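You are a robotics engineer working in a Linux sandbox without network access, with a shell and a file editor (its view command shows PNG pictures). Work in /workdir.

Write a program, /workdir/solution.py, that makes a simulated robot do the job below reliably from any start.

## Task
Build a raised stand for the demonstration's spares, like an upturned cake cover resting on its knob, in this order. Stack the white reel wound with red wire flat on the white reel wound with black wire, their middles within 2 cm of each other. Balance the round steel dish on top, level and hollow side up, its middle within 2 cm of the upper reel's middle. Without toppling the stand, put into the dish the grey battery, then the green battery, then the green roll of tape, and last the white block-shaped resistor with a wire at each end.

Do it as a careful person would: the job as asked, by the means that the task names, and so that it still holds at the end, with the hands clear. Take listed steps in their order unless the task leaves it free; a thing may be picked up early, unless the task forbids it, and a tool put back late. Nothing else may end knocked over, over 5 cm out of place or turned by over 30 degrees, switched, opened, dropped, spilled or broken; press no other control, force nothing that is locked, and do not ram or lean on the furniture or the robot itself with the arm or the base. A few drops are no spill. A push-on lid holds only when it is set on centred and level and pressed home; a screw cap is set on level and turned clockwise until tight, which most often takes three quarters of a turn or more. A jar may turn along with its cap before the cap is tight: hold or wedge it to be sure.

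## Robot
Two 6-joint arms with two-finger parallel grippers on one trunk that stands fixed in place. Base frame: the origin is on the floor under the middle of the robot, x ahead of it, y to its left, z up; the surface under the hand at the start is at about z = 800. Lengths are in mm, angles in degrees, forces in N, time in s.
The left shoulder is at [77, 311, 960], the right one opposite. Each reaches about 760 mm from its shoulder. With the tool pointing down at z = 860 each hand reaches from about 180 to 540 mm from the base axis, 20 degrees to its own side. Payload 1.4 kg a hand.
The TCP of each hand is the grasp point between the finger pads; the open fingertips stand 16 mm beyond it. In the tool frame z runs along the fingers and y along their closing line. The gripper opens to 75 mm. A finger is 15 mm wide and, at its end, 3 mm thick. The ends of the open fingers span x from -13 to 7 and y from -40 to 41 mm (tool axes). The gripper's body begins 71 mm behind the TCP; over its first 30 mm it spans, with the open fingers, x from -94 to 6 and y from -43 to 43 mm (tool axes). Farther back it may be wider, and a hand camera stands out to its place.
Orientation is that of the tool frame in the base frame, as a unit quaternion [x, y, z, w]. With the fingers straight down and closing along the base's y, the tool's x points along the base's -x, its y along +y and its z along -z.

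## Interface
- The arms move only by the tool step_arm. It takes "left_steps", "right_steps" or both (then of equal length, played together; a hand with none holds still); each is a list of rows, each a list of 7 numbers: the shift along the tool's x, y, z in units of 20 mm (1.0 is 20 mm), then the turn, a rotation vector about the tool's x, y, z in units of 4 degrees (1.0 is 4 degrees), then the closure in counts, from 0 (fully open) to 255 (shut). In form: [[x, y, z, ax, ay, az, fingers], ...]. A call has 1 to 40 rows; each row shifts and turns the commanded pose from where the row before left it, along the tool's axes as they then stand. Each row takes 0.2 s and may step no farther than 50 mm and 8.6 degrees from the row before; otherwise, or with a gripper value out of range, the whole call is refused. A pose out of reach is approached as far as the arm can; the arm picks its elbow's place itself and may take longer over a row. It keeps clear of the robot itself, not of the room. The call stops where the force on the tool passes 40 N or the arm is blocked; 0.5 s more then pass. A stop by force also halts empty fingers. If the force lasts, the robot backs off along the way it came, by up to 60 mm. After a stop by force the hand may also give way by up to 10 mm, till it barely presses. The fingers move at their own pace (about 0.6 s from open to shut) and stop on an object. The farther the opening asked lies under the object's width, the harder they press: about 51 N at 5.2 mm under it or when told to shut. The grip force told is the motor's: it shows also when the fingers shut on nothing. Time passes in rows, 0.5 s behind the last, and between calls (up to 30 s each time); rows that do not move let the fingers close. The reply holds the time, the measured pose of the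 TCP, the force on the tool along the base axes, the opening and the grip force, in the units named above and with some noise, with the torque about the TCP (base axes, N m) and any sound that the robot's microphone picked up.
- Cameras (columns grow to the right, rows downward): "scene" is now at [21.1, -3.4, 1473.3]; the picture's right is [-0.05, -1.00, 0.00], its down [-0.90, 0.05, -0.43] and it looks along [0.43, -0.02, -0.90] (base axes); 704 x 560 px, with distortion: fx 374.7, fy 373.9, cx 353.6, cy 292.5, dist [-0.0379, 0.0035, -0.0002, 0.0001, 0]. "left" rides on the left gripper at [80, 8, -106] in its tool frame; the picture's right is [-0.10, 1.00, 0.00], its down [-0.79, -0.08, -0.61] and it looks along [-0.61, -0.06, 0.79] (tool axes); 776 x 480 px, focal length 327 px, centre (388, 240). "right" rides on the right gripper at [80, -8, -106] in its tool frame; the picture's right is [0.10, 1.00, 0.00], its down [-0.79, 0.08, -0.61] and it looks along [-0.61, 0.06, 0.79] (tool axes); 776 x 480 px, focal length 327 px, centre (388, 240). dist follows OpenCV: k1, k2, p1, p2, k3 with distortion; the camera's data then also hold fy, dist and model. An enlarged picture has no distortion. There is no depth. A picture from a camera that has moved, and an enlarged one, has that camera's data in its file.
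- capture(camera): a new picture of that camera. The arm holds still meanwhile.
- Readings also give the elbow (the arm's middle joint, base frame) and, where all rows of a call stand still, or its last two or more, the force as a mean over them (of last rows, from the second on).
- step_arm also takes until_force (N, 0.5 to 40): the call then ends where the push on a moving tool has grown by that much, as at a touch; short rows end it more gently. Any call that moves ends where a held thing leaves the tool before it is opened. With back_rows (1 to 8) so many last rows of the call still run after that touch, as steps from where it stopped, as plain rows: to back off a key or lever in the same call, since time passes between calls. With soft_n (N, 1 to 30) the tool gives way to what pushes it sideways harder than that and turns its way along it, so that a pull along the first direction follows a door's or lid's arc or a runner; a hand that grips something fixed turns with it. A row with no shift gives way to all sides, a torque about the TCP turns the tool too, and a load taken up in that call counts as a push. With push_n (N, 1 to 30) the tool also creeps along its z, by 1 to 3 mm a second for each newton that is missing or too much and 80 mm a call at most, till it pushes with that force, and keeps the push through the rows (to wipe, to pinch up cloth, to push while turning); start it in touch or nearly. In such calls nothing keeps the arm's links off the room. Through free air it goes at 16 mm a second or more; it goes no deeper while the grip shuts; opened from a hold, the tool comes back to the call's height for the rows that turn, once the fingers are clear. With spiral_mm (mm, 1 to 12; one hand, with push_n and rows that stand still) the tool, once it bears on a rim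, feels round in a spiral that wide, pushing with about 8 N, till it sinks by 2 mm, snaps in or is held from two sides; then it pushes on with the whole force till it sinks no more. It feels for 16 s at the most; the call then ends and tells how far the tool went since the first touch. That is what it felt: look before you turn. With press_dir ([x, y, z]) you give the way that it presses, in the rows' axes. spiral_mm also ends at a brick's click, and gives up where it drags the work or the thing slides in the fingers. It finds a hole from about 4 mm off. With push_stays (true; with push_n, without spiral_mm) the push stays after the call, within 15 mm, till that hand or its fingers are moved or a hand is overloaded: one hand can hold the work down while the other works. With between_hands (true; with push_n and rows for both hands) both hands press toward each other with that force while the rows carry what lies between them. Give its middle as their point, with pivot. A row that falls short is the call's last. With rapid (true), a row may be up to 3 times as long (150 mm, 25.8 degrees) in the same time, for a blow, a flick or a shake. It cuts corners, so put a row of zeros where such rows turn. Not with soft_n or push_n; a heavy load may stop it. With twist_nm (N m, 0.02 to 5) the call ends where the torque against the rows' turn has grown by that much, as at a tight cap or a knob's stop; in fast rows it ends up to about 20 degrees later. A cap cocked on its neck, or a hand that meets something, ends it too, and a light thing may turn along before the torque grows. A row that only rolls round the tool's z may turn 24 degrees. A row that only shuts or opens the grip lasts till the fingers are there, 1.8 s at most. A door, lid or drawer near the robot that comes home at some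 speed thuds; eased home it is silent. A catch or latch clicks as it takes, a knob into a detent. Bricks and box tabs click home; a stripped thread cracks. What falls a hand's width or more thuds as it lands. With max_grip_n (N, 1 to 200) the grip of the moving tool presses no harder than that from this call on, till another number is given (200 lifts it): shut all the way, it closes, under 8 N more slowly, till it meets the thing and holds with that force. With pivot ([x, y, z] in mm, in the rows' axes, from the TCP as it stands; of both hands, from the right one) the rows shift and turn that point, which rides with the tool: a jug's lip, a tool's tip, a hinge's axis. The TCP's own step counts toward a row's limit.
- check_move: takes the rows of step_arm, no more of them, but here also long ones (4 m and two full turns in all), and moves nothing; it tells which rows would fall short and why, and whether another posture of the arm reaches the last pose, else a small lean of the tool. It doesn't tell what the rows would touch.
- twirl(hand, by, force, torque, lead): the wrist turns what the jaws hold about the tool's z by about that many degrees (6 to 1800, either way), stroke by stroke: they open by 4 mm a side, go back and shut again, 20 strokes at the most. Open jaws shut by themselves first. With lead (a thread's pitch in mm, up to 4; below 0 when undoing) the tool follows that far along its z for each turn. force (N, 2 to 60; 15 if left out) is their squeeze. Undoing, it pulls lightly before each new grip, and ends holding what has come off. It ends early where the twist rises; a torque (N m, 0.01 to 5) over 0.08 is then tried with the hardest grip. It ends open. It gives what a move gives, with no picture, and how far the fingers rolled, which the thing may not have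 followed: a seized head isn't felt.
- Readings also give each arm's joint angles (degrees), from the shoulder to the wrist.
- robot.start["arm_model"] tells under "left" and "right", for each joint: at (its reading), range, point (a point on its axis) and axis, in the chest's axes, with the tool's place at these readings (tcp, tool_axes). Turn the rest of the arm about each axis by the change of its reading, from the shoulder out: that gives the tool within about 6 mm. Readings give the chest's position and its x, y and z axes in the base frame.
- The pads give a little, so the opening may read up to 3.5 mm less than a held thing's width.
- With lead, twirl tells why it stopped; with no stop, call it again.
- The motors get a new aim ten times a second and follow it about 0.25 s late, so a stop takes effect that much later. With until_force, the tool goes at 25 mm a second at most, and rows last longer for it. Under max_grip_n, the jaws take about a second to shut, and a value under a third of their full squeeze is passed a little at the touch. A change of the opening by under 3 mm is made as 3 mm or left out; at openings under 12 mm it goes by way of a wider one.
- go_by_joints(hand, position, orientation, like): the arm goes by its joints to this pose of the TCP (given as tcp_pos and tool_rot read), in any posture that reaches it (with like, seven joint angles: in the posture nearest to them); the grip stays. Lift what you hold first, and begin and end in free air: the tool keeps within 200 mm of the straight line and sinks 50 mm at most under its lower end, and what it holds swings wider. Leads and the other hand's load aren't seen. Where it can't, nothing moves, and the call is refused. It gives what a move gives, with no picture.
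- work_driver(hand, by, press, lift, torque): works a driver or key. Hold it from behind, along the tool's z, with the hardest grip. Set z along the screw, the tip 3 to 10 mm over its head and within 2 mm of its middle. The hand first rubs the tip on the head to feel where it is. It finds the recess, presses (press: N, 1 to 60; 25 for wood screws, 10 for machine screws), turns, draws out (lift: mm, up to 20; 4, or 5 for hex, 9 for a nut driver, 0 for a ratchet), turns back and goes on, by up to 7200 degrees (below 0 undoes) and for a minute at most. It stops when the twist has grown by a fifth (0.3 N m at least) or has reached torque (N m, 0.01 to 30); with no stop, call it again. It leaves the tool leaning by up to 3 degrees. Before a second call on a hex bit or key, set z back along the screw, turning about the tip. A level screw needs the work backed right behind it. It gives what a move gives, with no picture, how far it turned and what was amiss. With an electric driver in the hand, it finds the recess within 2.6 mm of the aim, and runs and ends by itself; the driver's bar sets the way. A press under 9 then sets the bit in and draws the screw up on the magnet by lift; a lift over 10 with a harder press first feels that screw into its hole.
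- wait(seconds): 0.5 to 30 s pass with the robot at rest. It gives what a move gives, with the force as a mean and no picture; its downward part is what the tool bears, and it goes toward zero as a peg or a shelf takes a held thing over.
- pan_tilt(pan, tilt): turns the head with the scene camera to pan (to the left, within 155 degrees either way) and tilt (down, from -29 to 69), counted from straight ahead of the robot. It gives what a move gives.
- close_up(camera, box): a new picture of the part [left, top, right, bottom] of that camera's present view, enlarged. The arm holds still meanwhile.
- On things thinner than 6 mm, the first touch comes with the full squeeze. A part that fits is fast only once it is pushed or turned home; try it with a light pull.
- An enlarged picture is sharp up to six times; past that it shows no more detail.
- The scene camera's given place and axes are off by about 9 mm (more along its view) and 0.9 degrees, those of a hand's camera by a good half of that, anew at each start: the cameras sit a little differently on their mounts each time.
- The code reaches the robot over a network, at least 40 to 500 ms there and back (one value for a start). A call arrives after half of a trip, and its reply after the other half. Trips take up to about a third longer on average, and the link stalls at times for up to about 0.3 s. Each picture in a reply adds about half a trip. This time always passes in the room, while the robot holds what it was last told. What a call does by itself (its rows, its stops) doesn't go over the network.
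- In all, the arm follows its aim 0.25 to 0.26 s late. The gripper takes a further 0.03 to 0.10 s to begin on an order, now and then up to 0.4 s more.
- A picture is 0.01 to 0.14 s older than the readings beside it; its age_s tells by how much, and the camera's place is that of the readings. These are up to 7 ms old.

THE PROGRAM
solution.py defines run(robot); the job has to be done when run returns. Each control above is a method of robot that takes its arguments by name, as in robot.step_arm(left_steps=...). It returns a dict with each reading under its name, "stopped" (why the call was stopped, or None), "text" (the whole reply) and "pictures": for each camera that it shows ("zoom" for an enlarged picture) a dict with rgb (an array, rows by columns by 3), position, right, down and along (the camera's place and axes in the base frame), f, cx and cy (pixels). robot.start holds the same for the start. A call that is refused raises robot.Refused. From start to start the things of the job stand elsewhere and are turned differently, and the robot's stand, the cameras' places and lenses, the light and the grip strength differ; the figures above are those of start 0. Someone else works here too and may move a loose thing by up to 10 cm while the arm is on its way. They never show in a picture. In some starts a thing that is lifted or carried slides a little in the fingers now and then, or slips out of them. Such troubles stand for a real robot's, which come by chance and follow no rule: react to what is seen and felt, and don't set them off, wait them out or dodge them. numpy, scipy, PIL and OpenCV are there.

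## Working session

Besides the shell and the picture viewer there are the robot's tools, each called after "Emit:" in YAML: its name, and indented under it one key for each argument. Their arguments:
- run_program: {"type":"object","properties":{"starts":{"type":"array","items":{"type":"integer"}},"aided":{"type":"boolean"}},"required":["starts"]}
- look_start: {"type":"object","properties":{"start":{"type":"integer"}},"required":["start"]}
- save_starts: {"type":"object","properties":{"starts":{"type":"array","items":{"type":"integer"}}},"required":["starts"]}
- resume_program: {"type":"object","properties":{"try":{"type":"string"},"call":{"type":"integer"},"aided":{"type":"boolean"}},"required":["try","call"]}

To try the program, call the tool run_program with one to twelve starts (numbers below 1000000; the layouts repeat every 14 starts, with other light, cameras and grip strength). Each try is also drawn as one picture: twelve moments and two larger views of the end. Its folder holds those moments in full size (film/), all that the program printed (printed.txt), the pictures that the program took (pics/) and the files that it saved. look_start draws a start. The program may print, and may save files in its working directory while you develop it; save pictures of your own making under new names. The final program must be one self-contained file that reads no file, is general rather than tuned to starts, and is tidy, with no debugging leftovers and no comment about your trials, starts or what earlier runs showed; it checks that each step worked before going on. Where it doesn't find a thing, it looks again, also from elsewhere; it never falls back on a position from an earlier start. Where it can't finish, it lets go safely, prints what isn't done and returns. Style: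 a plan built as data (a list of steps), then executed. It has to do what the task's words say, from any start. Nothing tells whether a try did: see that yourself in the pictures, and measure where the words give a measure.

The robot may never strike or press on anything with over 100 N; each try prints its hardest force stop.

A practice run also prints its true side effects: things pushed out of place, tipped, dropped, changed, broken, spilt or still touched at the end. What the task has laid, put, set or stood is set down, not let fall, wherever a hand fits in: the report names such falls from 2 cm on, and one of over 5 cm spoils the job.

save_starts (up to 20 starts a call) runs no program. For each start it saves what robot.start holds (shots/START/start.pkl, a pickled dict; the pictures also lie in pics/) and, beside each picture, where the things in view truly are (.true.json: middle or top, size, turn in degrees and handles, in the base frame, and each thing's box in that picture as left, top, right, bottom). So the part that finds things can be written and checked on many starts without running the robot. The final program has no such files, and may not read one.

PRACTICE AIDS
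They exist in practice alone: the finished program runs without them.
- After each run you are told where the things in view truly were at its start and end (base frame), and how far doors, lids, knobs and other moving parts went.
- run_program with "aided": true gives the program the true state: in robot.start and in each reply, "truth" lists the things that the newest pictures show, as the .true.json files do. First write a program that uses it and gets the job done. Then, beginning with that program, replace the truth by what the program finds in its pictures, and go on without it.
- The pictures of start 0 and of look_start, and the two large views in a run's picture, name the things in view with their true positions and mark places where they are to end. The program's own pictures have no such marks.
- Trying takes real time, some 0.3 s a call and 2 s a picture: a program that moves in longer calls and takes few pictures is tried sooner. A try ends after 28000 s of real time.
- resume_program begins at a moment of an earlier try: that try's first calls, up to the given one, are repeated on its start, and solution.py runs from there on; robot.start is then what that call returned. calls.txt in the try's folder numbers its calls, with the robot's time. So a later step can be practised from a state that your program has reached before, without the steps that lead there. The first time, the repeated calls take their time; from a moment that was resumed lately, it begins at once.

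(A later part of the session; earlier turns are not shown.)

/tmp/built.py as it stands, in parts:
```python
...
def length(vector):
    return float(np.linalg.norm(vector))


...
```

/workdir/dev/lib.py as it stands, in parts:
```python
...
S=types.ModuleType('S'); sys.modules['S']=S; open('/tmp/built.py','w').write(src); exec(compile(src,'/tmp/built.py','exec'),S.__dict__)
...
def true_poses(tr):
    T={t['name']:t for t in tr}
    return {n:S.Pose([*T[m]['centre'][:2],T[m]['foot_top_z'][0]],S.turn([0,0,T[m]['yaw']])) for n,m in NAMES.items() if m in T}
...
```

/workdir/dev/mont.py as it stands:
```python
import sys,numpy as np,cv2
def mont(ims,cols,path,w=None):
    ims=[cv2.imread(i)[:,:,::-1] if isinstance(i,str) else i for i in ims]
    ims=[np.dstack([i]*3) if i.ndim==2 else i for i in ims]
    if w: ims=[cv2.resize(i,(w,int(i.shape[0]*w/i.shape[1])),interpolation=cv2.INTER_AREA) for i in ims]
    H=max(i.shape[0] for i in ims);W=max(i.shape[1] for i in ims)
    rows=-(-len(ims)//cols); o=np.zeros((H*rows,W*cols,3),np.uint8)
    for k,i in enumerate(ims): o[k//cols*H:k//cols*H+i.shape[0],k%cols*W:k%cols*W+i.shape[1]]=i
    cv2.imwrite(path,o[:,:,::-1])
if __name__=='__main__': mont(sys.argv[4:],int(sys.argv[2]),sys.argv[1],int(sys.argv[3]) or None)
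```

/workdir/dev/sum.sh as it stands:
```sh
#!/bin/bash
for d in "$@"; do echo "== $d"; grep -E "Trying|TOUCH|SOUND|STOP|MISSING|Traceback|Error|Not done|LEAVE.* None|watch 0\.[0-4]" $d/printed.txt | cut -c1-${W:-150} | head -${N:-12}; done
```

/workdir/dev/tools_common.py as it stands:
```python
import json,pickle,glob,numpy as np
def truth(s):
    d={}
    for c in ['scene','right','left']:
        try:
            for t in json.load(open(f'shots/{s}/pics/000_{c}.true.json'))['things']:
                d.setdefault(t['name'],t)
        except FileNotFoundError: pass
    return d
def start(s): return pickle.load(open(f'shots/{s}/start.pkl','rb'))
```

```bash
cd /workdir && cat > /tmp/t.py <<'E'
from lib import *
from tools_common import *
for s in range(20):
    T=true_poses(truth(s).values())
    if {'dish','black reel'}<=T.keys(): print(s, round(S.length(T['dish'].p-T['black reel'].p)), end='; ')
E
./py /tmp/t.py; echo; ./py dev/plan_test.py 0 1 2 3 4 5 6 7 8 9 10 11 12 13 | grep -E "start|NONE|>None" | cut -c1-150
```

```text
0 125; 1 141; 2 131; 3 127; 4 184; 5 184; 6 159; 7 137; 8 161; 9 174; 10 134; 11 132; 12 174; 13 190; 14 125; 15 141; 16 131; 17 127; 18 184; 19 184; 
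start 0 stand [454.   7. 800.] missing {'grey battery'}
start 1 stand [430. -30. 800.] missing set()
   tape          >None       right take y  23 l 22 s -0 room  22 strain 0.0| leave y  14 l 22 s -0 strain 0.0 0.8s
   resistor      >None       right take y  83 l 22 s  0 room  20 strain 0.5| leave y  24 l 22 s -0 strain 0.0 0.5s
start 2 stand [398.  -4. 800.] missing set()
start 3 stand [438.  35. 800.] missing set()
   tape          >None       left  take y -47 l 28 s -0 room  14 strain 1.5| leave y  -1 l 28 s -0 strain 0.0 1.0s
start 4 stand [406. -73. 800.] missing set()
   grey battery  >None       right take y  15 l 22 s -0 room  16 strain 0.0| leave y   9 l 22 s  0 strain 0.0 0.4s
start 5 stand [406. -65. 800.] missing set()
start 6 stand [387. -94. 800.] missing set()
   resistor      >None       right take y   5 l 22 s  0 room  49 strain 0.0| leave y   9 l 22 s -0 strain 0.0 0.3s
start 7 stand [391.  14. 800.] missing set()
   resistor      >None       left  take y -35 l 22 s -0 room  54 strain 0.1| leave y  -4 l 22 s  0 strain 0.0 0.5s
start 8 stand [402. -25. 800.] missing set()
   resistor      >None       right take y  72 l 22 s -0 room  38 strain 0.3| leave y   0 l 22 s -0 strain 0.0 0.5s
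start 9 stand [459. -34. 800.] missing set()
start 10 stand [417.  29. 800.] missing set()
   resistor      >None       left  take y  16 l 22 s  0 room  16 strain 0.8| leave y  -5 l 22 s  0 strain 0.0 0.5s
start 11 stand [388.   3. 800.] missing set()
start 12 stand [366. -50. 800.] missing {'grey battery'}
start 13 stand [483. -22. 800.] missing set()
   tape          >None       right take y  20 l 22 s  0 room  36 strain 0.2| leave y  14 l 22 s -0 strain 0.0 0.8s
   resistor      >None       right take y  96 l 22 s  0 room  17 strain 0.9| leave y  25 l 22 s -0 strain 0.0 0.3s
```

Emit:
run_program:
  starts: [100,101,102,103,104,105,106,107,108,109,110,111]

```text
start 100: the program ran to its end; ended at 371 s after 299 calls; force stops 0; side effects: none; picture: runs/022_start100/film.png
truly, at the start (base frame, mm): red reel of hook-up wire middle [416.0, 335.0, 812.0], turned 19.0 degrees; black reel of hook-up wire middle [398.0, -4.0, 812.0], turned 152.0 degrees; steel parts dish middle [415.0, 126.0, 821.0], turned -4.0 degrees; grey penlight cell middle [407.0, -316.0, 807.0], turned 117.0 degrees; green penlight cell middle [497.0, -321.0, 807.0], turned 104.0 degrees; insulating tape middle [463.0, -138.0, 809.0], turned -168.0 degrees; cement power resistor middle [333.0, -100.0, 804.0], turned 19.0 degrees; calculator clear key middle [591.0, -141.0, 816.0], slid to -0.0 (shut 0.0, open 2.0); calculator zero key middle [591.0, -164.0, 816.0], slid to -0.0 (shut 0.0, open 2.0); calculator equals key middle [591.0, -187.0, 816.0], slid to -0.0 (shut 0.0, open 2.0); calculator plus key middle [591.0, -210.0, 816.0], slid to -0.0 (shut 0.0, open 2.0); calculator one key middle [614.0, -141.0, 816.0], slid to -0.0 (shut 0.0, open 2.0);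 calculator two key middle [614.0, -164.0, 816.0], slid to -0.0 (shut 0.0, open 2.0); calculator three key middle [614.0, -187.0, 816.0], slid to -0.0 (shut 0.0, open 2.0); calculator minus key middle [614.0, -210.0, 816.0], slid to -0.0 (shut 0.0, open 2.0); calculator four key middle [636.0, -141.0, 816.0], slid to -0.0 (shut 0.0, open 2.0)
truly, at the end (base frame, mm): red reel of hook-up wire middle [401.0, -6.0, 836.0], turned -14.0 degrees; black reel of hook-up wire middle [398.0, -4.0, 812.0], turned 152.0 degrees; steel parts dish middle [402.0, -6.0, 869.0], turned -27.0 degrees; grey penlight cell middle [415.0, -44.0, 869.0], turned -170.0 degrees; green penlight cell middle [412.0, -20.0, 869.0], turned -171.0 degrees; insulating tape middle [405.0, 21.0, 871.0], turned -109.0 degrees; cement power resistor middle [402.0, 7.0, 885.0], turned -4.0 degrees
truly, parts that move: calculator clear key slides from 0 (shut) to 2 (open) mm: -0 at the start, -0 to -0 on the way, -0 at the end; calculator zero key slides from 0 (shut) to 2 (open) mm: -0 at the start, -0 to -0 on the way, -0 at the end; calculator equals key slides from 0 (shut) to 2 (open) mm: -0 at the start, -0 to -0 on the way, -0 at the end; calculator plus key slides from 0 (shut) to 2 (open) mm: -0 at the start, -0 to -0 on the way, -0 at the end; calculator one key slides from 0 (shut) to 2 (open) mm: -0 at the start, -0 to -0 on the way, -0 at the end; calculator two key slides from 0 (shut) to 2 (open) mm: -0 at the start, -0 to -0 on the way, -0 at the end; calculator three key slides from 0 (shut) to 2 (open) mm: -0 at the start, -0 to -0 on the way, -0 at the end; calculator minus key slides from 0 (shut) to 2 (open) mm: -0 at the start, -0 to -0 on the way, -0 at the end
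                                                                                                                                                                                                                                                                                                                                                                                                                                                                                                                                                                                                                                                                                                                                                                                                                                                                                                                                                                                                                                                                                                                                                                                                                                                                                                                                                                                                                                                                                                                                                                                                                                                                                                                                                                                                                                                                                                                                                                                                                                                                                                                                                                                                                                                                                                                                                                                                                                                                                                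                                                                                                 
.

start 101: the program ran to its end; ended at 383 s after 320 calls; force stops 0; side effects: none; picture: runs/022_start101/film.png
truly, at the start (base frame, mm): red reel of hook-up wire middle [431.0, 399.0, 812.0], turned 19.0 degrees; black reel of hook-up wire middle [438.0, 35.0, 812.0], turned 168.0 degrees; steel parts dish middle [437.0, 162.0, 821.0], turned -93.0 degrees; grey penlight cell middle [533.0, -286.0, 807.0], turned 54.0 degrees; green penlight cell middle [328.0, -122.0, 807.0], turned 129.0 degrees; insulating tape middle [545.0, -5.0, 809.0], turned 46.0 degrees; cement power resistor middle [399.0, -87.0, 804.0], turned -133.0 degrees; calculator plus key middle [591.0, -159.0, 816.0], slid to -0.0 (shut 0.0, open 2.0); calculator equals key middle [591.0, -136.0, 816.0], slid to -0.0 (shut 0.0, open 2.0); black meter lead plug middle [656.0, -337.0, 840.0], turned -90.0 degrees; calculator minus key middle [614.0, -159.0, 816.0], slid to -0.0 (shut 0.0, open 2.0); red meter lead plug middle [656.0, -363.0, 840.0], turned -90.0 degrees; calculator zero key middle [591.0, -113.0, 816.0], slid to -0.0 (shut 0.0, open 2.0); calculator three key middle [614.0, -136.0, 816.0], slid to -0.0 (shut 0.0, open 2.0); calculator times key middle [636.0, -159.0, 816.0], slid to -0.0 (shut 0.0, open 2.0); calculator two key middle [614.0, -113.0, 816.0], slid to -0.0 (shut 0.0, open 2.0)
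truly, at the end (base frame, mm): steel parts dish middle [443.0, 32.0, 869.0], turned -111.0 degrees; grey penlight cell middle [408.0, 50.0, 869.0], turned 73.0 degrees; green penlight cell middle [429.0, 46.0, 869.0], turned 71.0 degrees; insulating tape middle [469.0, 27.0, 871.0], turned 76.0 degrees; cement power resistor middle [432.0, -2.0, 866.0], turned 164.0 degrees
truly, parts that move: calculator plus key slides from 0 (shut) to 2 (open) mm: -0 at the start, -0 to -0 on the way, -0 at the end; calculator equals key slides from 0 (shut) to 2 (open) mm: -0 at the start, -0 to -0 on the way, -0 at the end; calculator minus key slides from 0 (shut) to 2 (open) mm: -0 at the start, -0 to -0 on the way, -0 at the end; calculator zero key slides from 0 (shut) to 2 (open) mm: -0 at the start, -0 to -0 on the way, -0 at the end; calculator three key slides from 0 (shut) to 2 (open) mm: -0 at the start, -0 to -0 on the way, -0 at the end; calculator times key slides from 0 (shut) to 2 (open) mm: -0 at the start, -0 to -0 on the way, -0 at the end; calculator two key slides from 0 (shut) to 2 (open) mm: -0 at the start, -0 to -0 on the way, -0 at the end; pen click button slides from 0 (shut) to 6 (open) mm: -0 at the start, -0 to -0 on the way, -0 at the end
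                                                                                                                                                                                                                                                                                                                                                                                                                                                                                                                                                                                                                                                                                                                                                                                                                                                                                                                                                                                                                                                                                                                                                                                                                                                                                                                                                                                                                                                                                                                                                                                                                                                                                                                                                                                                                                                                                                                                                                                                                                                                                                                                                                                                                                                                                                                                                                                                                                                                                                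                                                                                                 
.

start 102: the program ran to its end; ended at 495 s after 322 calls; force stops 0; side effects: none; picture: runs/022_start102/film.png
truly, at the start (base frame, mm): red reel of hook-up wire middle [431.0, 256.0, 812.0], turned -31.0 degrees; black reel of hook-up wire middle [406.0, -73.0, 812.0], turned -128.0 degrees; steel parts dish middle [408.0, 111.0, 821.0], turned -90.0 degrees; grey penlight cell middle [421.0, -146.0, 807.0], turned -165.0 degrees; green penlight cell middle [380.0, -364.0, 807.0], turned -95.0 degrees; insulating tape middle [529.0, -185.0, 809.0], turned 0.0 degrees; cement power resistor middle [339.0, -248.0, 804.0], turned -39.0 degrees; calculator clear key middle [591.0, -140.0, 816.0], slid to -0.0 (shut 0.0, open 2.0); calculator zero key middle [591.0, -163.0, 816.0], slid to -0.0 (shut 0.0, open 2.0); calculator equals key middle [591.0, -186.0, 816.0], slid to -0.0 (shut 0.0, open 2.0); calculator plus key middle [591.0, -209.0, 816.0], slid to -0.0 (shut 0.0, open 2.0); red supply lead middle [661.0, 338.0, 814.0]; calculator one key middle [614.0, -140.0, 816.0], slid to -0.0 (shut 0.0, open 2.0); calculator two key middle [614.0, -163.0, 816.0], slid to -0.0 (shut 0.0, open 2.0); calculator three key middle [614.0, -186.0, 816.0], slid to -0.0 (shut 0.0, open 2.0); calculator minus key middle [614.0, -209.0, 816.0], slid to -0.0 (shut 0.0, open 2.0)
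truly, at the end (base frame, mm): red reel of hook-up wire middle [412.0, -76.0, 836.0], turned -42.0 degrees; black reel of hook-up wire middle [406.0, -73.0, 812.0], turned -128.0 degrees; steel parts dish middle [413.0, -76.0, 869.0], turned -93.0 degrees; grey penlight cell middle [420.0, -114.0, 869.0], turned -178.0 degrees; green penlight cell middle [420.0, -94.0, 869.0], turned 2.0 degrees; insulating tape middle [419.0, -50.0, 871.0], turned 63.0 degrees; cement power resistor middle [377.0, -77.0, 866.0], turned 91.0 degrees
truly, parts that move: calculator clear key slides from 0 (shut) to 2 (open) mm: -0 at the start, -0 to -0 on the way, -0 at the end; calculator zero key slides from 0 (shut) to 2 (open) mm: -0 at the start, -0 to -0 on the way, -0 at the end; calculator equals key slides from 0 (shut) to 2 (open) mm: -0 at the start, -0 to -0 on the way, -0 at the end; calculator plus key slides from 0 (shut) to 2 (open) mm: -0 at the start, -0 to -0 on the way, -0 at the end; calculator one key slides from 0 (shut) to 2 (open) mm: -0 at the start, -0 to -0 on the way, -0 at the end; calculator two key slides from 0 (shut) to 2 (open) mm: -0 at the start, -0 to -0 on the way, -0 at the end; calculator three key slides from 0 (shut) to 2 (open) mm: -0 at the start, -0 to -0 on the way, -0 at the end; calculator minus key slides from 0 (shut) to 2 (open) mm: -0 at the start, -0 to -0 on the way, -0 at the end
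                                                                                                                                                                                                                                                                                                                                                                                                                                                                                                                                                                                                                                                                                                                                                                                                                                                                                                                                                                                                                                                                                                                                                                                                                                                                                                                                                                                                                                                                                                                                                                                                                                                                                                                                                                                                                                                                                                                                                                                                                                                                                                                                                                                                                                                                                                                                                                                                                                                                                                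                                                                                                 
.

start 103: the program ran to its end; ended at 375 s after 280 calls; force stops 0; side effects: none; picture: runs/022_start103/film.png
truly, at the start (base frame, mm): red reel of hook-up wire middle [412.0, 273.0, 812.0], turned 156.0 degrees; black reel of hook-up wire middle [406.0, -65.0, 812.0], turned -134.0 degrees; steel parts dish middle [420.0, 118.0, 821.0], turned -91.0 degrees; grey penlight cell middle [357.0, -271.0, 807.0], turned 27.0 degrees; green penlight cell middle [299.0, -341.0, 807.0], turned -83.0 degrees; insulating tape middle [448.0, -178.0, 809.0], turned -120.0 degrees; cement power resistor middle [335.0, -180.0, 804.0], turned -115.0 degrees; calculator clear key middle [541.0, -140.0, 816.0], slid to -0.0 (shut 0.0, open 2.0); calculator zero key middle [541.0, -163.0, 816.0], slid to -0.0 (shut 0.0, open 2.0); calculator equals key middle [541.0, -186.0, 816.0], slid to -0.0 (shut 0.0, open 2.0); calculator plus key middle [541.0, -209.0, 816.0], slid to -0.0 (shut 0.0, open 2.0); calculator one key middle [564.0, -140.0, 816.0], slid to -0.0 (shut 0.0, open 2.0); calculator two key middle [564.0, -163.0, 816.0], slid to -0.0 (shut 0.0, open 2.0); calculator three key middle [564.0, -186.0, 816.0], slid to -0.0 (shut 0.0, open 2.0); calculator minus key middle [564.0, -209.0, 816.0], slid to -0.0 (shut 0.0, open 2.0); calculator four key middle [586.0, -140.0, 816.0], slid to -0.0 (shut 0.0, open 2.0)
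truly, at the end (base frame, mm): red reel of hook-up wire middle [408.0, -69.0, 836.0], turned 5.0 degrees; black reel of hook-up wire middle [406.0, -65.0, 812.0], turned -134.0 degrees; steel parts dish middle [409.0, -69.0, 869.0], turned -86.0 degrees; grey penlight cell middle [419.0, -114.0, 869.0], turned 6.0 degrees; green penlight cell middle [418.0, -85.0, 869.0], turned 5.0 degrees; insulating tape middle [412.0, -44.0, 871.0], turned -164.0 degrees; cement power resistor middle [372.0, -72.0, 866.0], turned -85.0 degrees; red meter lead plug middle [606.0, -413.0, 840.0], turned -90.0 degrees; red meter lead middle [620.0, -592.0, 806.0]
truly, parts that move: calculator clear key slides from 0 (shut) to 2 (open) mm: -0 at the start, -0 to -0 on the way, -0 at the end; calculator zero key slides from 0 (shut) to 2 (open) mm: -0 at the start, -0 to -0 on the way, -0 at the end; calculator equals key slides from 0 (shut) to 2 (open) mm: -0 at the start, -0 to -0 on the way, -0 at the end; calculator plus key slides from 0 (shut) to 2 (open) mm: -0 at the start, -0 to -0 on the way, -0 at the end; calculator one key slides from 0 (shut) to 2 (open) mm: -0 at the start, -0 to -0 on the way, -0 at the end; calculator two key slides from 0 (shut) to 2 (open) mm: -0 at the start, -0 to -0 on the way, -0 at the end; calculator three key slides from 0 (shut) to 2 (open) mm: -0 at the start, -0 to -0 on the way, -0 at the end; calculator minus key slides from 0 (shut) to 2 (open) mm: -0 at the start, -0 to -0 on the way, -0 at the end
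                                                                                                                                                                                                                                                                                                                                                                                                                                                                                                                                                                                                                                                                                                                                                                                                                                                                                                                                                                                                                                                                                                                                                                                                                                                                                                                                                                                                                                                                                                                                                                                                                                                                                                                                                                                                                                                                                                                                                                                                                                                                                                                                                                                                                                                                                                                                                                                                                                                                                                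                                                                                                 
.

start 104: the program ran to its end; ended at 427 s after 341 calls; force stops 0; side effects: none; picture: runs/022_start104/film.png
truly, at the start (base frame, mm): red reel of hook-up wire middle [390.0, 227.0, 812.0], turned -80.0 degrees; black reel of hook-up wire middle [387.0, -94.0, 812.0], turned -129.0 degrees; steel parts dish middle [413.0, 63.0, 821.0], turned -42.0 degrees; grey penlight cell middle [376.0, -397.0, 807.0], turned -150.0 degrees; green penlight cell middle [449.0, -382.0, 807.0], turned -60.0 degrees; insulating tape middle [445.0, -206.0, 809.0], turned -4.0 degrees; cement power resistor middle [342.0, -198.0, 804.0], turned 5.0 degrees; calculator clear key middle [591.0, -191.0, 816.0], slid to -0.0 (shut 0.0, open 2.0); calculator zero key middle [591.0, -214.0, 816.0], slid to -0.0 (shut 0.0, open 2.0); calculator equals key middle [591.0, -237.0, 816.0], slid to -0.0 (shut 0.0, open 2.0); calculator plus key middle [591.0, -260.0, 816.0], slid to -0.0 (shut 0.0, open 2.0); calculator one key middle [614.0, -191.0, 816.0], slid to -0.0 (shut 0.0, open 2.0); calculator two key middle [614.0, -214.0, 816.0], slid to -0.0 (shut 0.0, open 2.0); calculator three key middle [614.0, -237.0, 816.0], slid to -0.0 (shut 0.0, open 2.0); calculator minus key middle [614.0, -260.0, 816.0], slid to -0.0 (shut 0.0, open 2.0); red supply lead middle [661.0, 288.0, 814.0]
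truly, at the end (base frame, mm): red reel of hook-up wire middle [390.0, -97.0, 836.0], turned -133.0 degrees; black reel of hook-up wire middle [387.0, -94.0, 812.0], turned -129.0 degrees; steel parts dish middle [391.0, -98.0, 869.0], turned -61.0 degrees; grey penlight cell middle [396.0, -138.0, 869.0], turned -180.0 degrees; green penlight cell middle [401.0, -113.0, 869.0], turned 0.0 degrees; insulating tape middle [397.0, -72.0, 871.0], turned -44.0 degrees; cement power resistor middle [356.0, -95.0, 866.0], turned 88.0 degrees
truly, parts that move: calculator clear key slides from 0 (shut) to 2 (open) mm: -0 at the start, -0 to -0 on the way, -0 at the end; calculator zero key slides from 0 (shut) to 2 (open) mm: -0 at the start, -0 to -0 on the way, -0 at the end; calculator equals key slides from 0 (shut) to 2 (open) mm: -0 at the start, -0 to -0 on the way, -0 at the end; calculator plus key slides from 0 (shut) to 2 (open) mm: -0 at the start, -0 to -0 on the way, -0 at the end; calculator one key slides from 0 (shut) to 2 (open) mm: -0 at the start, -0 to -0 on the way, -0 at the end; calculator two key slides from 0 (shut) to 2 (open) mm: -0 at the start, -0 to -0 on the way, -0 at the end; calculator three key slides from 0 (shut) to 2 (open) mm: -0 at the start, -0 to -0 on the way, -0 at the end; calculator minus key slides from 0 (shut) to 2 (open) mm: -0 at the start, -0 to -0 on the way, -0 at the end
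                                                                                                                                                                                                                                                                                                                                                                                                                                                                                                                                                                                                                                                                                                                                                                                                                                                                                                                                                                                                                                                                                                                                                                                                                                                                                                                                                                                                                                                                                                                                                                                                                                                                                                                                                                                                                                                                                                                                                                                                                                                                                                                                                                                                                                                                                                                                                                                                                                                                                                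                                                                                                 
.

start 105: the program ran to its end; ended at 542 s after 354 calls; force stops 0; side effects: none; picture: runs/022_start105/film.png
truly, at the start (base frame, mm): red reel of hook-up wire middle [474.0, 319.0, 812.0], turned 56.0 degrees; black reel of hook-up wire middle [391.0, 14.0, 812.0], turned -93.0 degrees; steel parts dish middle [415.0, 149.0, 821.0], turned 85.0 degrees; grey penlight cell middle [340.0, -241.0, 807.0], turned 123.0 degrees; green penlight cell middle [402.0, -278.0, 807.0], turned 91.0 degrees; insulating tape middle [494.0, -130.0, 809.0], turned 154.0 degrees; cement power resistor middle [343.0, -102.0, 804.0], turned -35.0 degrees; calculator plus key middle [591.0, -210.0, 816.0], slid to -0.0 (shut 0.0, open 2.0); calculator equals key middle [591.0, -187.0, 816.0], slid to -0.0 (shut 0.0, open 2.0); calculator minus key middle [614.0, -210.0, 816.0], slid to -0.0 (shut 0.0, open 2.0); calculator zero key middle [591.0, -164.0, 816.0], slid to -0.0 (shut 0.0, open 2.0); calculator three key middle [614.0, -187.0, 816.0], slid to -0.0 (shut 0.0, open 2.0); calculator clear key middle [591.0, -141.0, 816.0], slid to -0.0 (shut 0.0, open 2.0); calculator times key middle [636.0, -210.0, 816.0], slid to -0.0 (shut 0.0, open 2.0); calculator two key middle [614.0, -164.0, 816.0], slid to -0.0 (shut 0.0, open 2.0); calculator six key middle [636.0, -187.0, 816.0], slid to -0.0 (shut 0.0, open 2.0)
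truly, at the end (base frame, mm): black reel of hook-up wire middle [391.0, 14.0, 812.0], turned -93.0 degrees; steel parts dish middle [397.0, 8.0, 869.0], turned 45.0 degrees; grey penlight cell middle [409.0, -28.0, 869.0], turned -168.0 degrees; green penlight cell middle [409.0, -6.0, 869.0], turned 11.0 degrees; insulating tape middle [400.0, 35.0, 871.0], turned -142.0 degrees; cement power resistor middle [361.0, 5.0, 866.0], turned -79.0 degrees
truly, parts that move: calculator plus key slides from 0 (shut) to 2 (open) mm: -0 at the start, -0 to -0 on the way, -0 at the end; calculator equals key slides from 0 (shut) to 2 (open) mm: -0 at the start, -0 to -0 on the way, -0 at the end; calculator minus key slides from 0 (shut) to 2 (open) mm: -0 at the start, -0 to -0 on the way, -0 at the end; calculator zero key slides from 0 (shut) to 2 (open) mm: -0 at the start, -0 to -0 on the way, -0 at the end; calculator three key slides from 0 (shut) to 2 (open) mm: -0 at the start, -0 to -0 on the way, -0 at the end; calculator clear key slides from 0 (shut) to 2 (open) mm: -0 at the start, -0 to -0 on the way, -0 at the end; calculator times key slides from 0 (shut) to 2 (open) mm: -0 at the start, -0 to -0 on the way, -0 at the end; calculator two key slides from 0 (shut) to 2 (open) mm: -0 at the start, -0 to -0 on the way, -0 at the end
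                                                                                                                                                                                                                                                                                                                                                                                                                                                                                                                                                                                                                                                                                                                                                                                                                                                                                                                                                                                                                                                                                                                                                                                                                                                                                                                                                                                                                                                                                                                                                                                                                                                                                                                                                                                                                                                                                                                                                                                                                                                                                                                                                                                                                                                                                                                                                                                                                                                                                                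                                                                                                 
.

start 106: the program ran to its end; ended at 393 s after 331 calls; force stops 0; side effects: none; picture: runs/022_start106/film.png
truly, at the start (base frame, mm): red reel of hook-up wire middle [397.0, 263.0, 812.0], turned 53.0 degrees; black reel of hook-up wire middle [402.0, -25.0, 812.0], turned 178.0 degrees; steel parts dish middle [453.0, 128.0, 821.0], turned 99.0 degrees; green penlight cell middle [430.0, -302.0, 807.0], turned 87.0 degrees; insulating tape middle [510.0, -157.0, 809.0], turned -126.0 degrees; cement power resistor middle [338.0, -102.0, 804.0], turned -109.0 degrees; calculator clear key middle [591.0, -141.0, 816.0], slid to -0.0 (shut 0.0, open 2.0); calculator zero key middle [591.0, -164.0, 816.0], slid to -0.0 (shut 0.0, open 2.0); calculator equals key middle [591.0, -187.0, 816.0], slid to -0.0 (shut 0.0, open 2.0); calculator plus key middle [591.0, -210.0, 816.0], slid to -0.0 (shut 0.0, open 2.0); calculator one key middle [614.0, -141.0, 816.0], slid to -0.0 (shut 0.0, open 2.0); calculator two key middle [614.0, -164.0, 816.0], slid to -0.0 (shut 0.0, open 2.0); calculator three key middle [614.0, -187.0, 816.0], slid to -0.0 (shut 0.0, open 2.0); calculator minus key middle [614.0, -210.0, 816.0], slid to -0.0 (shut 0.0, open 2.0); calculator four key middle [636.0, -141.0, 816.0], slid to -0.0 (shut 0.0, open 2.0); calculator five key middle [636.0, -164.0, 816.0], slid to -0.0 (shut 0.0, open 2.0)
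truly, at the end (base frame, mm): red reel of hook-up wire middle [406.0, -28.0, 836.0], turned -1.0 degrees; black reel of hook-up wire middle [402.0, -25.0, 812.0], turned 178.0 degrees; steel parts dish middle [408.0, -28.0, 869.0], turned 78.0 degrees; grey penlight cell middle [423.0, -74.0, 869.0], turned -169.0 degrees; green penlight cell middle [419.0, -44.0, 869.0], turned 10.0 degrees; insulating tape middle [410.0, -2.0, 871.0], turned -74.0 degrees; cement power resistor middle [374.0, -33.0, 866.0], turned -79.0 degrees
truly, parts that move: calculator clear key slides from 0 (shut) to 2 (open) mm: -0 at the start, -0 to -0 on the way, -0 at the end; calculator zero key slides from 0 (shut) to 2 (open) mm: -0 at the start, -0 to -0 on the way, -0 at the end; calculator equals key slides from 0 (shut) to 2 (open) mm: -0 at the start, -0 to -0 on the way, -0 at the end; calculator plus key slides from 0 (shut) to 2 (open) mm: -0 at the start, -0 to -0 on the way, -0 at the end; calculator one key slides from 0 (shut) to 2 (open) mm: -0 at the start, -0 to -0 on the way, -0 at the end; calculator two key slides from 0 (shut) to 2 (open) mm: -0 at the start, -0 to -0 on the way, -0 at the end; calculator three key slides from 0 (shut) to 2 (open) mm: -0 at the start, -0 to -0 on the way, -0 at the end; calculator minus key slides from 0 (shut) to 2 (open) mm: -0 at the start, -0 to -0 on the way, -0 at the end
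                                                                                                                                                                                                                                                                                                                                                                                                                                                                                                                                                                                                                                                                                                                                                                                                                                                                                                                                                                                                                                                                                                                                                                                                                                                                                                                                                                                                                                                                                                                                                                                                                                                                                                                                                                                                                                                                                                                                                                                                                                                                                                                                                                                                                                                                                                                                                                                                                                                                                                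                                                                                                 
.

start 107: the program ran to its end; ended at 456 s after 299 calls; force stops 0; side effects: none; picture: runs/022_start107/film.png
truly, at the start (base frame, mm): red reel of hook-up wire middle [454.0, 329.0, 812.0], turned -146.0 degrees; black reel of hook-up wire middle [459.0, -34.0, 812.0], turned 71.0 degrees; steel parts dish middle [401.0, 130.0, 821.0], turned 173.0 degrees; grey penlight cell middle [477.0, -233.0, 807.0], turned -128.0 degrees; green penlight cell middle [412.0, -223.0, 807.0], turned -145.0 degrees; insulating tape middle [491.0, -148.0, 809.0], turned 174.0 degrees; cement power resistor middle [344.0, -145.0, 804.0], turned -35.0 degrees; calculator clear key middle [591.0, -141.0, 816.0], slid to -0.0 (shut 0.0, open 2.0); calculator zero key middle [591.0, -164.0, 816.0], slid to -0.0 (shut 0.0, open 2.0); calculator equals key middle [591.0, -187.0, 816.0], slid to -0.0 (shut 0.0, open 2.0); calculator plus key middle [591.0, -210.0, 816.0], slid to -0.0 (shut 0.0, open 2.0); red supply lead middle [661.0, 338.0, 814.0]; calculator one key middle [614.0, -141.0, 816.0], slid to -0.0 (shut 0.0, open 2.0); calculator two key middle [614.0, -164.0, 816.0], slid to -0.0 (shut 0.0, open 2.0); calculator three key middle [614.0, -187.0, 816.0], slid to -0.0 (shut 0.0, open 2.0); calculator minus key middle [614.0, -210.0, 816.0], slid to -0.0 (shut 0.0, open 2.0)
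truly, at the end (base frame, mm): black reel of hook-up wire middle [459.0, -34.0, 812.0], turned 71.0 degrees; steel parts dish middle [460.0, -37.0, 869.0], turned 171.0 degrees; grey penlight cell middle [419.0, -10.0, 869.0], turned -118.0 degrees; green penlight cell middle [445.0, -23.0, 869.0], turned -115.0 degrees; insulating tape middle [485.0, -42.0, 871.0], turned 83.0 degrees; cement power resistor middle [444.0, -66.0, 866.0], turned -22.0 degrees
truly, parts that move: calculator clear key slides from 0 (shut) to 2 (open) mm: -0 at the start, -0 to -0 on the way, -0 at the end; calculator zero key slides from 0 (shut) to 2 (open) mm: -0 at the start, -0 to -0 on the way, -0 at the end; calculator equals key slides from 0 (shut) to 2 (open) mm: -0 at the start, -0 to -0 on the way, -0 at the end; calculator plus key slides from 0 (shut) to 2 (open) mm: -0 at the start, -0 to -0 on the way, -0 at the end; calculator one key slides from 0 (shut) to 2 (open) mm: -0 at the start, -0 to -0 on the way, -0 at the end; calculator two key slides from 0 (shut) to 2 (open) mm: -0 at the start, -0 to -0 on the way, -0 at the end; calculator three key slides from 0 (shut) to 2 (open) mm: -0 at the start, -0 to -0 on the way, -0 at the end; calculator minus key slides from 0 (shut) to 2 (open) mm: -0 at the start, -0 to -0 on the way, -0 at the end
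                                                                                                                                                                                                                                                                                                                                                                                                                                                                                                                                                                                                                                                                                                                                                                                                                                                                                                                                                                                                                                                                                                                                                                                                                                                                                                                                                                                                                                                                                                                                                                                                                                                                                                                                                                                                                                                                                                                                                                                                                                                                                                                                                                                                                                                                                                                                                                                                                                                                                                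                                                                                                 
.

start 108: the program ran to its end; ended at 395 s after 334 calls; force stops 0; side effects: none; picture: runs/022_start108/film.png
truly, at the start (base frame, mm): red reel of hook-up wire middle [476.0, 383.0, 812.0], turned 125.0 degrees; black reel of hook-up wire middle [417.0, 29.0, 812.0], turned 25.0 degrees; steel parts dish middle [400.0, 162.0, 821.0], turned 95.0 degrees; grey penlight cell middle [422.0, -262.0, 807.0], turned 87.0 degrees; green penlight cell middle [397.0, -144.0, 807.0], turned -54.0 degrees; insulating tape middle [492.0, -102.0, 809.0], turned 58.0 degrees; cement power resistor middle [383.0, -42.0, 804.0], turned 16.0 degrees; calculator plus key middle [591.0, -159.0, 816.0], slid to -0.0 (shut 0.0, open 2.0); calculator equals key middle [591.0, -136.0, 816.0], slid to -0.0 (shut 0.0, open 2.0); calculator minus key middle [614.0, -159.0, 816.0], slid to -0.0 (shut 0.0, open 2.0); black meter lead plug middle [656.0, -337.0, 840.0], turned -90.0 degrees; red meter lead plug middle [656.0, -363.0, 840.0], turned -90.0 degrees; calculator zero key middle [591.0, -113.0, 816.0], slid to -0.0 (shut 0.0, open 2.0); calculator three key middle [614.0, -136.0, 816.0], slid to -0.0 (shut 0.0, open 2.0); calculator times key middle [636.0, -159.0, 816.0], slid to -0.0 (shut 0.0, open 2.0); calculator clear key middle [591.0, -90.0, 816.0], slid to -0.0 (shut 0.0, open 2.0)
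truly, at the end (base frame, mm): black reel of hook-up wire middle [417.0, 28.0, 812.0], turned 26.0 degrees; steel parts dish middle [419.0, 24.0, 869.0], turned 79.0 degrees; grey penlight cell middle [383.0, 43.0, 869.0], turned 72.0 degrees; green penlight cell middle [403.0, 35.0, 869.0], turned 73.0 degrees; insulating tape middle [445.0, 23.0, 871.0], turned -13.0 degrees; cement power resistor middle [408.0, -7.0, 866.0], turned -20.0 degrees
truly, parts that move: calculator plus key slides from 0 (shut) to 2 (open) mm: -0 at the start, -0 to -0 on the way, -0 at the end; calculator equals key slides from 0 (shut) to 2 (open) mm: -0 at the start, -0 to -0 on the way, -0 at the end; calculator minus key slides from 0 (shut) to 2 (open) mm: -0 at the start, -0 to -0 on the way, -0 at the end; calculator zero key slides from 0 (shut) to 2 (open) mm: -0 at the start, -0 to -0 on the way, -0 at the end; calculator three key slides from 0 (shut) to 2 (open) mm: -0 at the start, -0 to -0 on the way, -0 at the end; calculator times key slides from 0 (shut) to 2 (open) mm: -0 at the start, -0 to -0 on the way, -0 at the end; calculator clear key slides from 0 (shut) to 2 (open) mm: -0 at the start, -0 to -0 on the way, -0 at the end; pen click button slides from 0 (shut) to 6 (open) mm: -0 at the start, -0 to -0 on the way, -0 at the end
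                                                                                                                                                                                                                                                                                                                                                                                                                                                                                                                                                                                                                                                                                                                                                                                                                                                                                                                                                                                                                                                                                                                                                                                                                                                                                                                                                                                                                                                                                                                                                                                                                                                                                                                                                                                                                                                                                                                                                                                                                                                                                                                                                                                                                                                                                                                                                                                                                                                                                                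                                                                                                 
.

start 109: the program ran to its end; ended at 417 s after 301 calls; force stops 0; side effects: none; picture: runs/022_start109/film.png
truly, at the start (base frame, mm): red reel of hook-up wire middle [427.0, 309.0, 812.0], turned -129.0 degrees; black reel of hook-up wire middle [388.0, 3.0, 812.0], turned 2.0 degrees; steel parts dish middle [404.0, 134.0, 821.0], turned -169.0 degrees; grey penlight cell middle [476.0, -353.0, 807.0], turned 107.0 degrees; green penlight cell middle [333.0, -252.0, 807.0], turned -59.0 degrees; insulating tape middle [532.0, -52.0, 809.0], turned -158.0 degrees; cement power resistor middle [349.0, -134.0, 804.0], turned 41.0 degrees; calculator clear key middle [591.0, -140.0, 816.0], slid to -0.0 (shut 0.0, open 2.0); calculator zero key middle [591.0, -163.0, 816.0], slid to -0.0 (shut 0.0, open 2.0); calculator equals key middle [591.0, -186.0, 816.0], slid to -0.0 (shut 0.0, open 2.0); calculator plus key middle [591.0, -209.0, 816.0], slid to -0.0 (shut 0.0, open 2.0); calculator one key middle [614.0, -140.0, 816.0], slid to -0.0 (shut 0.0, open 2.0); calculator two key middle [614.0, -163.0, 816.0], slid to -0.0 (shut 0.0, open 2.0); calculator three key middle [614.0, -186.0, 816.0], slid to -0.0 (shut 0.0, open 2.0); calculator minus key middle [614.0, -209.0, 816.0], slid to -0.0 (shut 0.0, open 2.0)
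truly, at the end (base frame, mm): red reel of hook-up wire middle [391.0, -4.0, 836.0], turned -128.0 degrees; black reel of hook-up wire middle [388.0, 3.0, 812.0], turned 2.0 degrees; steel parts dish middle [392.0, -5.0, 869.0], turned 172.0 degrees; grey penlight cell middle [361.0, 9.0, 869.0], turned -109.0 degrees; green penlight cell middle [377.0, 8.0, 869.0], turned 70.0 degrees; insulating tape middle [419.0, -9.0, 871.0], turned 139.0 degrees; cement power resistor middle [378.0, -38.0, 866.0], turned -17.0 degrees
truly, parts that move: calculator clear key slides from 0 (shut) to 2 (open) mm: -0 at the start, -0 to -0 on the way, -0 at the end; calculator zero key slides from 0 (shut) to 2 (open) mm: -0 at the start, -0 to -0 on the way, -0 at the end; calculator equals key slides from 0 (shut) to 2 (open) mm: -0 at the start, -0 to -0 on the way, -0 at the end; calculator plus key slides from 0 (shut) to 2 (open) mm: -0 at the start, -0 to -0 on the way, -0 at the end; calculator one key slides from 0 (shut) to 2 (open) mm: -0 at the start, -0 to -0 on the way, -0 at the end; calculator two key slides from 0 (shut) to 2 (open) mm: -0 at the start, -0 to -0 on the way, -0 at the end; calculator three key slides from 0 (shut) to 2 (open) mm: -0 at the start, -0 to -0 on the way, -0 at the end; calculator minus key slides from 0 (shut) to 2 (open) mm: -0 at the start, -0 to -0 on the way, -0 at the end
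                                                                                                                                                                                                                                                                                                                                                                                                                                                                                                                                                                                                                                                                                                                                                                                                                                                                                                                                                                                                                                                                                                                                                                                                                                                                                                                                                                                                                                                                                                                                                                                                                                                                                                                                                                                                                                                                                                                                                                                                                                                                                                                                                                                                                                                                                                                                                                                                                                                                                                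                                                                                                 
.

start 110: the program ran to its end; ended at 297 s after 259 calls; force stops 0; side effects: none; picture: runs/022_start110/film.png
truly, at the start (base frame, mm): red reel of hook-up wire middle [381.0, 271.0, 812.0], turned -151.0 degrees; black reel of hook-up wire middle [366.0, -50.0, 812.0], turned -59.0 degrees; steel parts dish middle [401.0, 120.0, 821.0], turned -173.0 degrees; grey penlight cell middle [533.0, -315.0, 807.0], turned -11.0 degrees; green penlight cell middle [374.0, -180.0, 807.0], turned 46.0 degrees; insulating tape middle [479.0, -246.0, 809.0], turned -75.0 degrees; cement power resistor middle [323.0, -259.0, 804.0], turned 58.0 degrees; calculator clear key middle [591.0, -191.0, 816.0], slid to -0.0 (shut 0.0, open 2.0); calculator zero key middle [591.0, -214.0, 816.0], slid to -0.0 (shut 0.0, open 2.0); calculator equals key middle [591.0, -237.0, 816.0], slid to -0.0 (shut 0.0, open 2.0); calculator plus key middle [591.0, -260.0, 816.0], slid to -0.0 (shut 0.0, open 2.0); calculator one key middle [614.0, -191.0, 816.0], slid to -0.0 (shut 0.0, open 2.0); calculator two key middle [614.0, -214.0, 816.0], slid to -0.0 (shut 0.0, open 2.0); calculator three key middle [614.0, -237.0, 816.0], slid to -0.0 (shut 0.0, open 2.0); calculator minus key middle [614.0, -260.0, 816.0], slid to -0.0 (shut 0.0, open 2.0); calculator four key middle [636.0, -191.0, 816.0], slid to -0.0 (shut 0.0, open 2.0)
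truly, at the end (base frame, mm): red reel of hook-up wire middle [370.0, -55.0, 836.0], turned 166.0 degrees; black reel of hook-up wire middle [366.0, -51.0, 812.0], turned -58.0 degrees; steel parts dish middle [369.0, -55.0, 869.0], turned 167.0 degrees; grey penlight cell middle [335.0, -33.0, 869.0], turned 67.0 degrees; green penlight cell middle [359.0, -44.0, 869.0], turned 65.0 degrees; insulating tape middle [395.0, -60.0, 871.0], turned -89.0 degrees; cement power resistor middle [355.0, -89.0, 866.0], turned -21.0 degrees
truly, parts that move: calculator clear key slides from 0 (shut) to 2 (open) mm: -0 at the start, -0 to -0 on the way, -0 at the end; calculator zero key slides from 0 (shut) to 2 (open) mm: -0 at the start, -0 to -0 on the way, -0 at the end; calculator equals key slides from 0 (shut) to 2 (open) mm: -0 at the start, -0 to -0 on the way, -0 at the end; calculator plus key slides from 0 (shut) to 2 (open) mm: -0 at the start, -0 to -0 on the way, -0 at the end; calculator one key slides from 0 (shut) to 2 (open) mm: -0 at the start, -0 to -0 on the way, -0 at the end; calculator two key slides from 0 (shut) to 2 (open) mm: -0 at the start, -0 to -0 on the way, -0 at the end; calculator three key slides from 0 (shut) to 2 (open) mm: -0 at the start, -0 to -0 on the way, -0 at the end; calculator minus key slides from 0 (shut) to 2 (open) mm: -0 at the start, -0 to -0 on the way, -0 at the end
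                                                                                                                                                                                                                                                                                                                                                                                                                                                                                                                                                                                                                                                                                                                                                                                                                                                                                                                                                                                                                                                                                                                                                                                                                                                                                                                                                                                                                                                                                                                                                                                                                                                                                                                                                                                                                                                                                                                                                                                                                                                                                                                                                                                                                                                                                                                                                                                                                                                                                                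                                                                                                 
.

start 111: the program ran to its end; ended at 457 s after 374 calls; force stops 0; side effects: none; picture: runs/022_start111/film.png
truly, at the start (base frame, mm): red reel of hook-up wire middle [441.0, 335.0, 812.0], turned 169.0 degrees; black reel of hook-up wire middle [483.0, -22.0, 812.0], turned 45.0 degrees; steel parts dish middle [511.0, 166.0, 821.0], turned -113.0 degrees; grey penlight cell middle [593.0, -261.0, 807.0], turned -26.0 degrees; green penlight cell middle [447.0, -325.0, 807.0], turned -147.0 degrees; insulating tape middle [559.0, -123.0, 809.0], turned -10.0 degrees; cement power resistor middle [422.0, -72.0, 804.0], turned 96.0 degrees
truly, at the end (base frame, mm): red reel of hook-up wire middle [487.0, -26.0, 836.0], turned 127.0 degrees; black reel of hook-up wire middle [483.0, -23.0, 812.0], turned 45.0 degrees; steel parts dish middle [488.0, -26.0, 869.0], turned -136.0 degrees; grey penlight cell middle [495.0, -74.0, 869.0], turned 5.0 degrees; green penlight cell middle [495.0, -42.0, 869.0], turned -176.0 degrees; insulating tape middle [491.0, 0.0, 871.0], turned 36.0 degrees; cement power resistor middle [452.0, -29.0, 866.0], turned 95.0 degrees
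truly, parts that move: calculator clear key slides from 0 (shut) to 2 (open) mm: -0 at the start, -0 to -0 on the way, -0 at the end; calculator one key slides from 0 (shut) to 2 (open) mm: -0 at the start, -0 to -0 on the way, -0 at the end; calculator zero key slides from 0 (shut) to 2 (open) mm: -0 at the start, -0 to -0 on the way, -0 at the end; pen click button slides from 0 (shut) to 6 (open) mm: -0 at the start, -0 to -0 on the way, -0 at the end; red lead clip jaw turns from 0 (shut) to 21 (open) degrees: 0 at the start, 0 to 0 on the way, 0 at the end; calculator equals key slides from 0 (shut) to 2 (open) mm: -0 at the start, -0 to -0 on the way, -0 at the end; calculator two key slides from 0 (shut) to 2 (open) mm: -0 at the start, -0 to -0 on the way, -0 at the end; calculator four key slides from 0 (shut) to 2 (open) mm: -0 at the start, -0 to -0 on the way, -0 at the end
                                                                                                                                                                                                                                                                                                                                                                                                                                                                                                                                                                                                                                                                                                                                                                                                                                                                                                                                                                                                                                                                                                                                                                                                                                                                                                                                                                                                                                                                                                                                                            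                                                                                                                                                                                                                                                                                                                                                                                                                                                                                                                                                                                                                                                                                                                                                                                                                                                                                                                                                                                                                                     
.
```

```bash
cd /workdir && N=20 dev/sum.sh runs/022_* | grep -v "settle TOUCH"; grep -h TOUCH runs/022_*/printed.txt | cut -c1-120; grep -E "LEAVE|map|CHOOSE" runs/022_start100/printed.txt | cut -c1-150
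```

```text
== runs/022_start100
Trying to put the dish on the red reel: the dish isn't where it was
== runs/022_start101
[78 97s] LEAVE tape None [505.  310.  809.5] yaw 1 lean 28 side -0 
== runs/022_start102
[87 140s] LEAVE grey battery None [ 450. -240.  807.] yaw 9 lean 22 side -0 
== runs/022_start103
Trying to put the grey battery into the dish: the grey battery isn't where it was
== runs/022_start104
[84 114s] LEAVE resistor None [ 375.  -275.   804.5] yaw 4 lean 22 side -0 
[251 311s] STOPPED stopped in row 6 (right hand): the held thing left the tool; the commanded pose is now the measured one
Trying to put the tape into the dish: the right arm stopped: stopped in row 6 (right hand): the held thing left the tool; the commanded pose is now th
== runs/022_start105
[75 119s] LEAVE resistor None [355.  290.  804.5] yaw -2 lean 22 side -0 
Trying to put the dish on the red reel: the dish isn't where it was
== runs/022_start106
[81 101s] LEAVE resistor None [ 510.  -280.   804.5] yaw 3 lean 22 side -0 
== runs/022_start107
== runs/022_start108
[73 91s] LEAVE resistor None [505.  270.  804.5] yaw -4 lean 22 side -0 
Trying to put the dish on the red reel: the dish isn't where it was
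== runs/022_start109
== runs/022_start110
== runs/022_start111
[85 106s] LEAVE tape None [ 485.  -180.   809.5] yaw 16 lean 28 side -0 
[122 149s] LEAVE resistor None [ 490.  -410.   804.5] yaw -14 lean 22 side -0 
[48 59s]   settle TOUCH [-0.9 -0.7  8.2] -> [ 1.5 -1.1  1.6 -0.3 -0.4  0. ] lead [-2.3  1.4 -4.4]
[52 84s]   settle TOUCH [-1.7  0.4  8.1] -> [ 1.7 -1.1  2.2 -0.5 -0.5  0.1] lead [-1.4  1.3 -7.7]
[51 74s]   settle TOUCH [0.9 0.7 8.8] -> [ 1.6 -1.3  2.9 -0.6 -0.1  0.1] lead [ 0.1  1.6 -5.7]
[55 73s]   settle TOUCH [-0.5 -0.1  7.6] -> [ 0.2 -1.5  1.9 -0.2 -0.3 -0.1] lead [-2.4  1.5 -4.7]
[48 76s]   settle TOUCH [ 0.1 -0.4  7.7] -> [ 0.7 -1.8  2.6 -0.4 -0.6 -0. ] lead [-1.4  0.6 -5.1]
[49 62s]   settle TOUCH [-0.5 -0.5  6.7] -> [ 1.2 -1.2  2.5 -0.4 -0.4 -0.1] lead [-0.5  3.4 -5. ]
[116 159s]   settle TOUCH [-2.1 -0.4  4.3] -> [-2.3 -1.   4.6  0.2  0.1 -0.4] lead [-0.6 -0.8 -7.1]
[264 369s]   settle TOUCH [-1.3 -1.5  3. ] -> [-2.  -2.   0.8 -0.3  0.4 -0.1] lead [ 0.6  1.8 -3. ]
[16 11s]   map dish [419.6 125.  821. ] yaw 0 tilt 0.0 
[16 11s]   map red reel [418.  333.4 812. ] yaw 0 tilt 0.0 
[16 11s]   map black reel [403.4  -5.2 812. ] yaw 0 tilt 0.0 
[16 11s]   map tape [ 469.8 -138.6  809.5] yaw 0 tilt 0.0 
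[16 11s]   map green battery [ 505.8 -321.9  807. ] yaw 105 tilt 0.0 
[16 11s]   map resistor [ 339.5 -101.7  804.5] yaw 20 tilt 0.0 
[16 11s]   map grey battery [ 415.9 -317.5  807. ] yaw 118 tilt 0.0 
[16 11s] CHOOSE ('red reel', 'black reel') ('left', 'yaw 5 lean 22 side -0', 'room 68') 0.4s
[36 47s] LEAVE red reel black reel [ 0.  0. 36.] yaw -27 lean 20 side 0 
[68 82s]   map red reel [406.4  -6.8 836. ] yaw -27 tilt 0.0 
[68 82s] CHOOSE ('dish', 'red reel') ('left', 'yaw -17 lean 21 side -17', 'room 69') 0.6s
[86 101s]   map dish [447.  190.5 821. ] yaw -0 tilt 0.0 
[86 101s] CHOOSE ('dish', 'red reel') ('left', 'yaw -7 lean 21 side -17', 'room 69') 0.6s
[99 122s] LEAVE dish red reel [ 0.  0. 45.] yaw -28 lean 19 side -18 
[132 155s]   map dish [407.8  -6.8 869. ] yaw -27 tilt 0.0 
[132 155s] CHOOSE ('grey battery', 'dish') ('right', 'yaw -62 lean 22 side -0', 'room 56') 0.7s
[146 180s] LEAVE grey battery dish [ 13.7 -36.7  21. ] yaw 10 lean 22 side -0 wall 11 room 15
[174 209s]   map grey battery [421.4 -44.9 869. ] yaw 9 tilt 0.0 
[174 209s] CHOOSE ('green battery', 'dish') ('right', 'yaw -75 lean 22 side -0', 'room 51') 0.1s
[191 233s] LEAVE green battery dish [  9.6 -15.7  21. ] yaw 9 lean 22 side -0 wall 31 room 1
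[221 266s]   map green battery [418.1 -21.2 869. ] yaw 10 tilt 0.0 
[221 266s] CHOOSE ('tape', 'dish') ('right', 'yaw 22 lean 22 side -0', 'room 12') 0.7s
[235 289s] LEAVE tape dish [ 1.8 26.1 23.5] yaw 84 lean 22 side -0 wall 14 room 15
[260 320s]   map tape [409.8  19.5 871.5] yaw 0 tilt 0.0 
[260 320s] CHOOSE ('resistor', 'dish') ('right', 'yaw 20 lean 40 side 0', 'room 11') 0.2s
[276 344s] LEAVE resistor dish [ 1.1 13.5 37.5] yaw -5 lean 40 side -0 wall 37 room 3
[299 369s]   map resistor [409.3   5.9 885.5] yaw -5 tilt 0.0 
```

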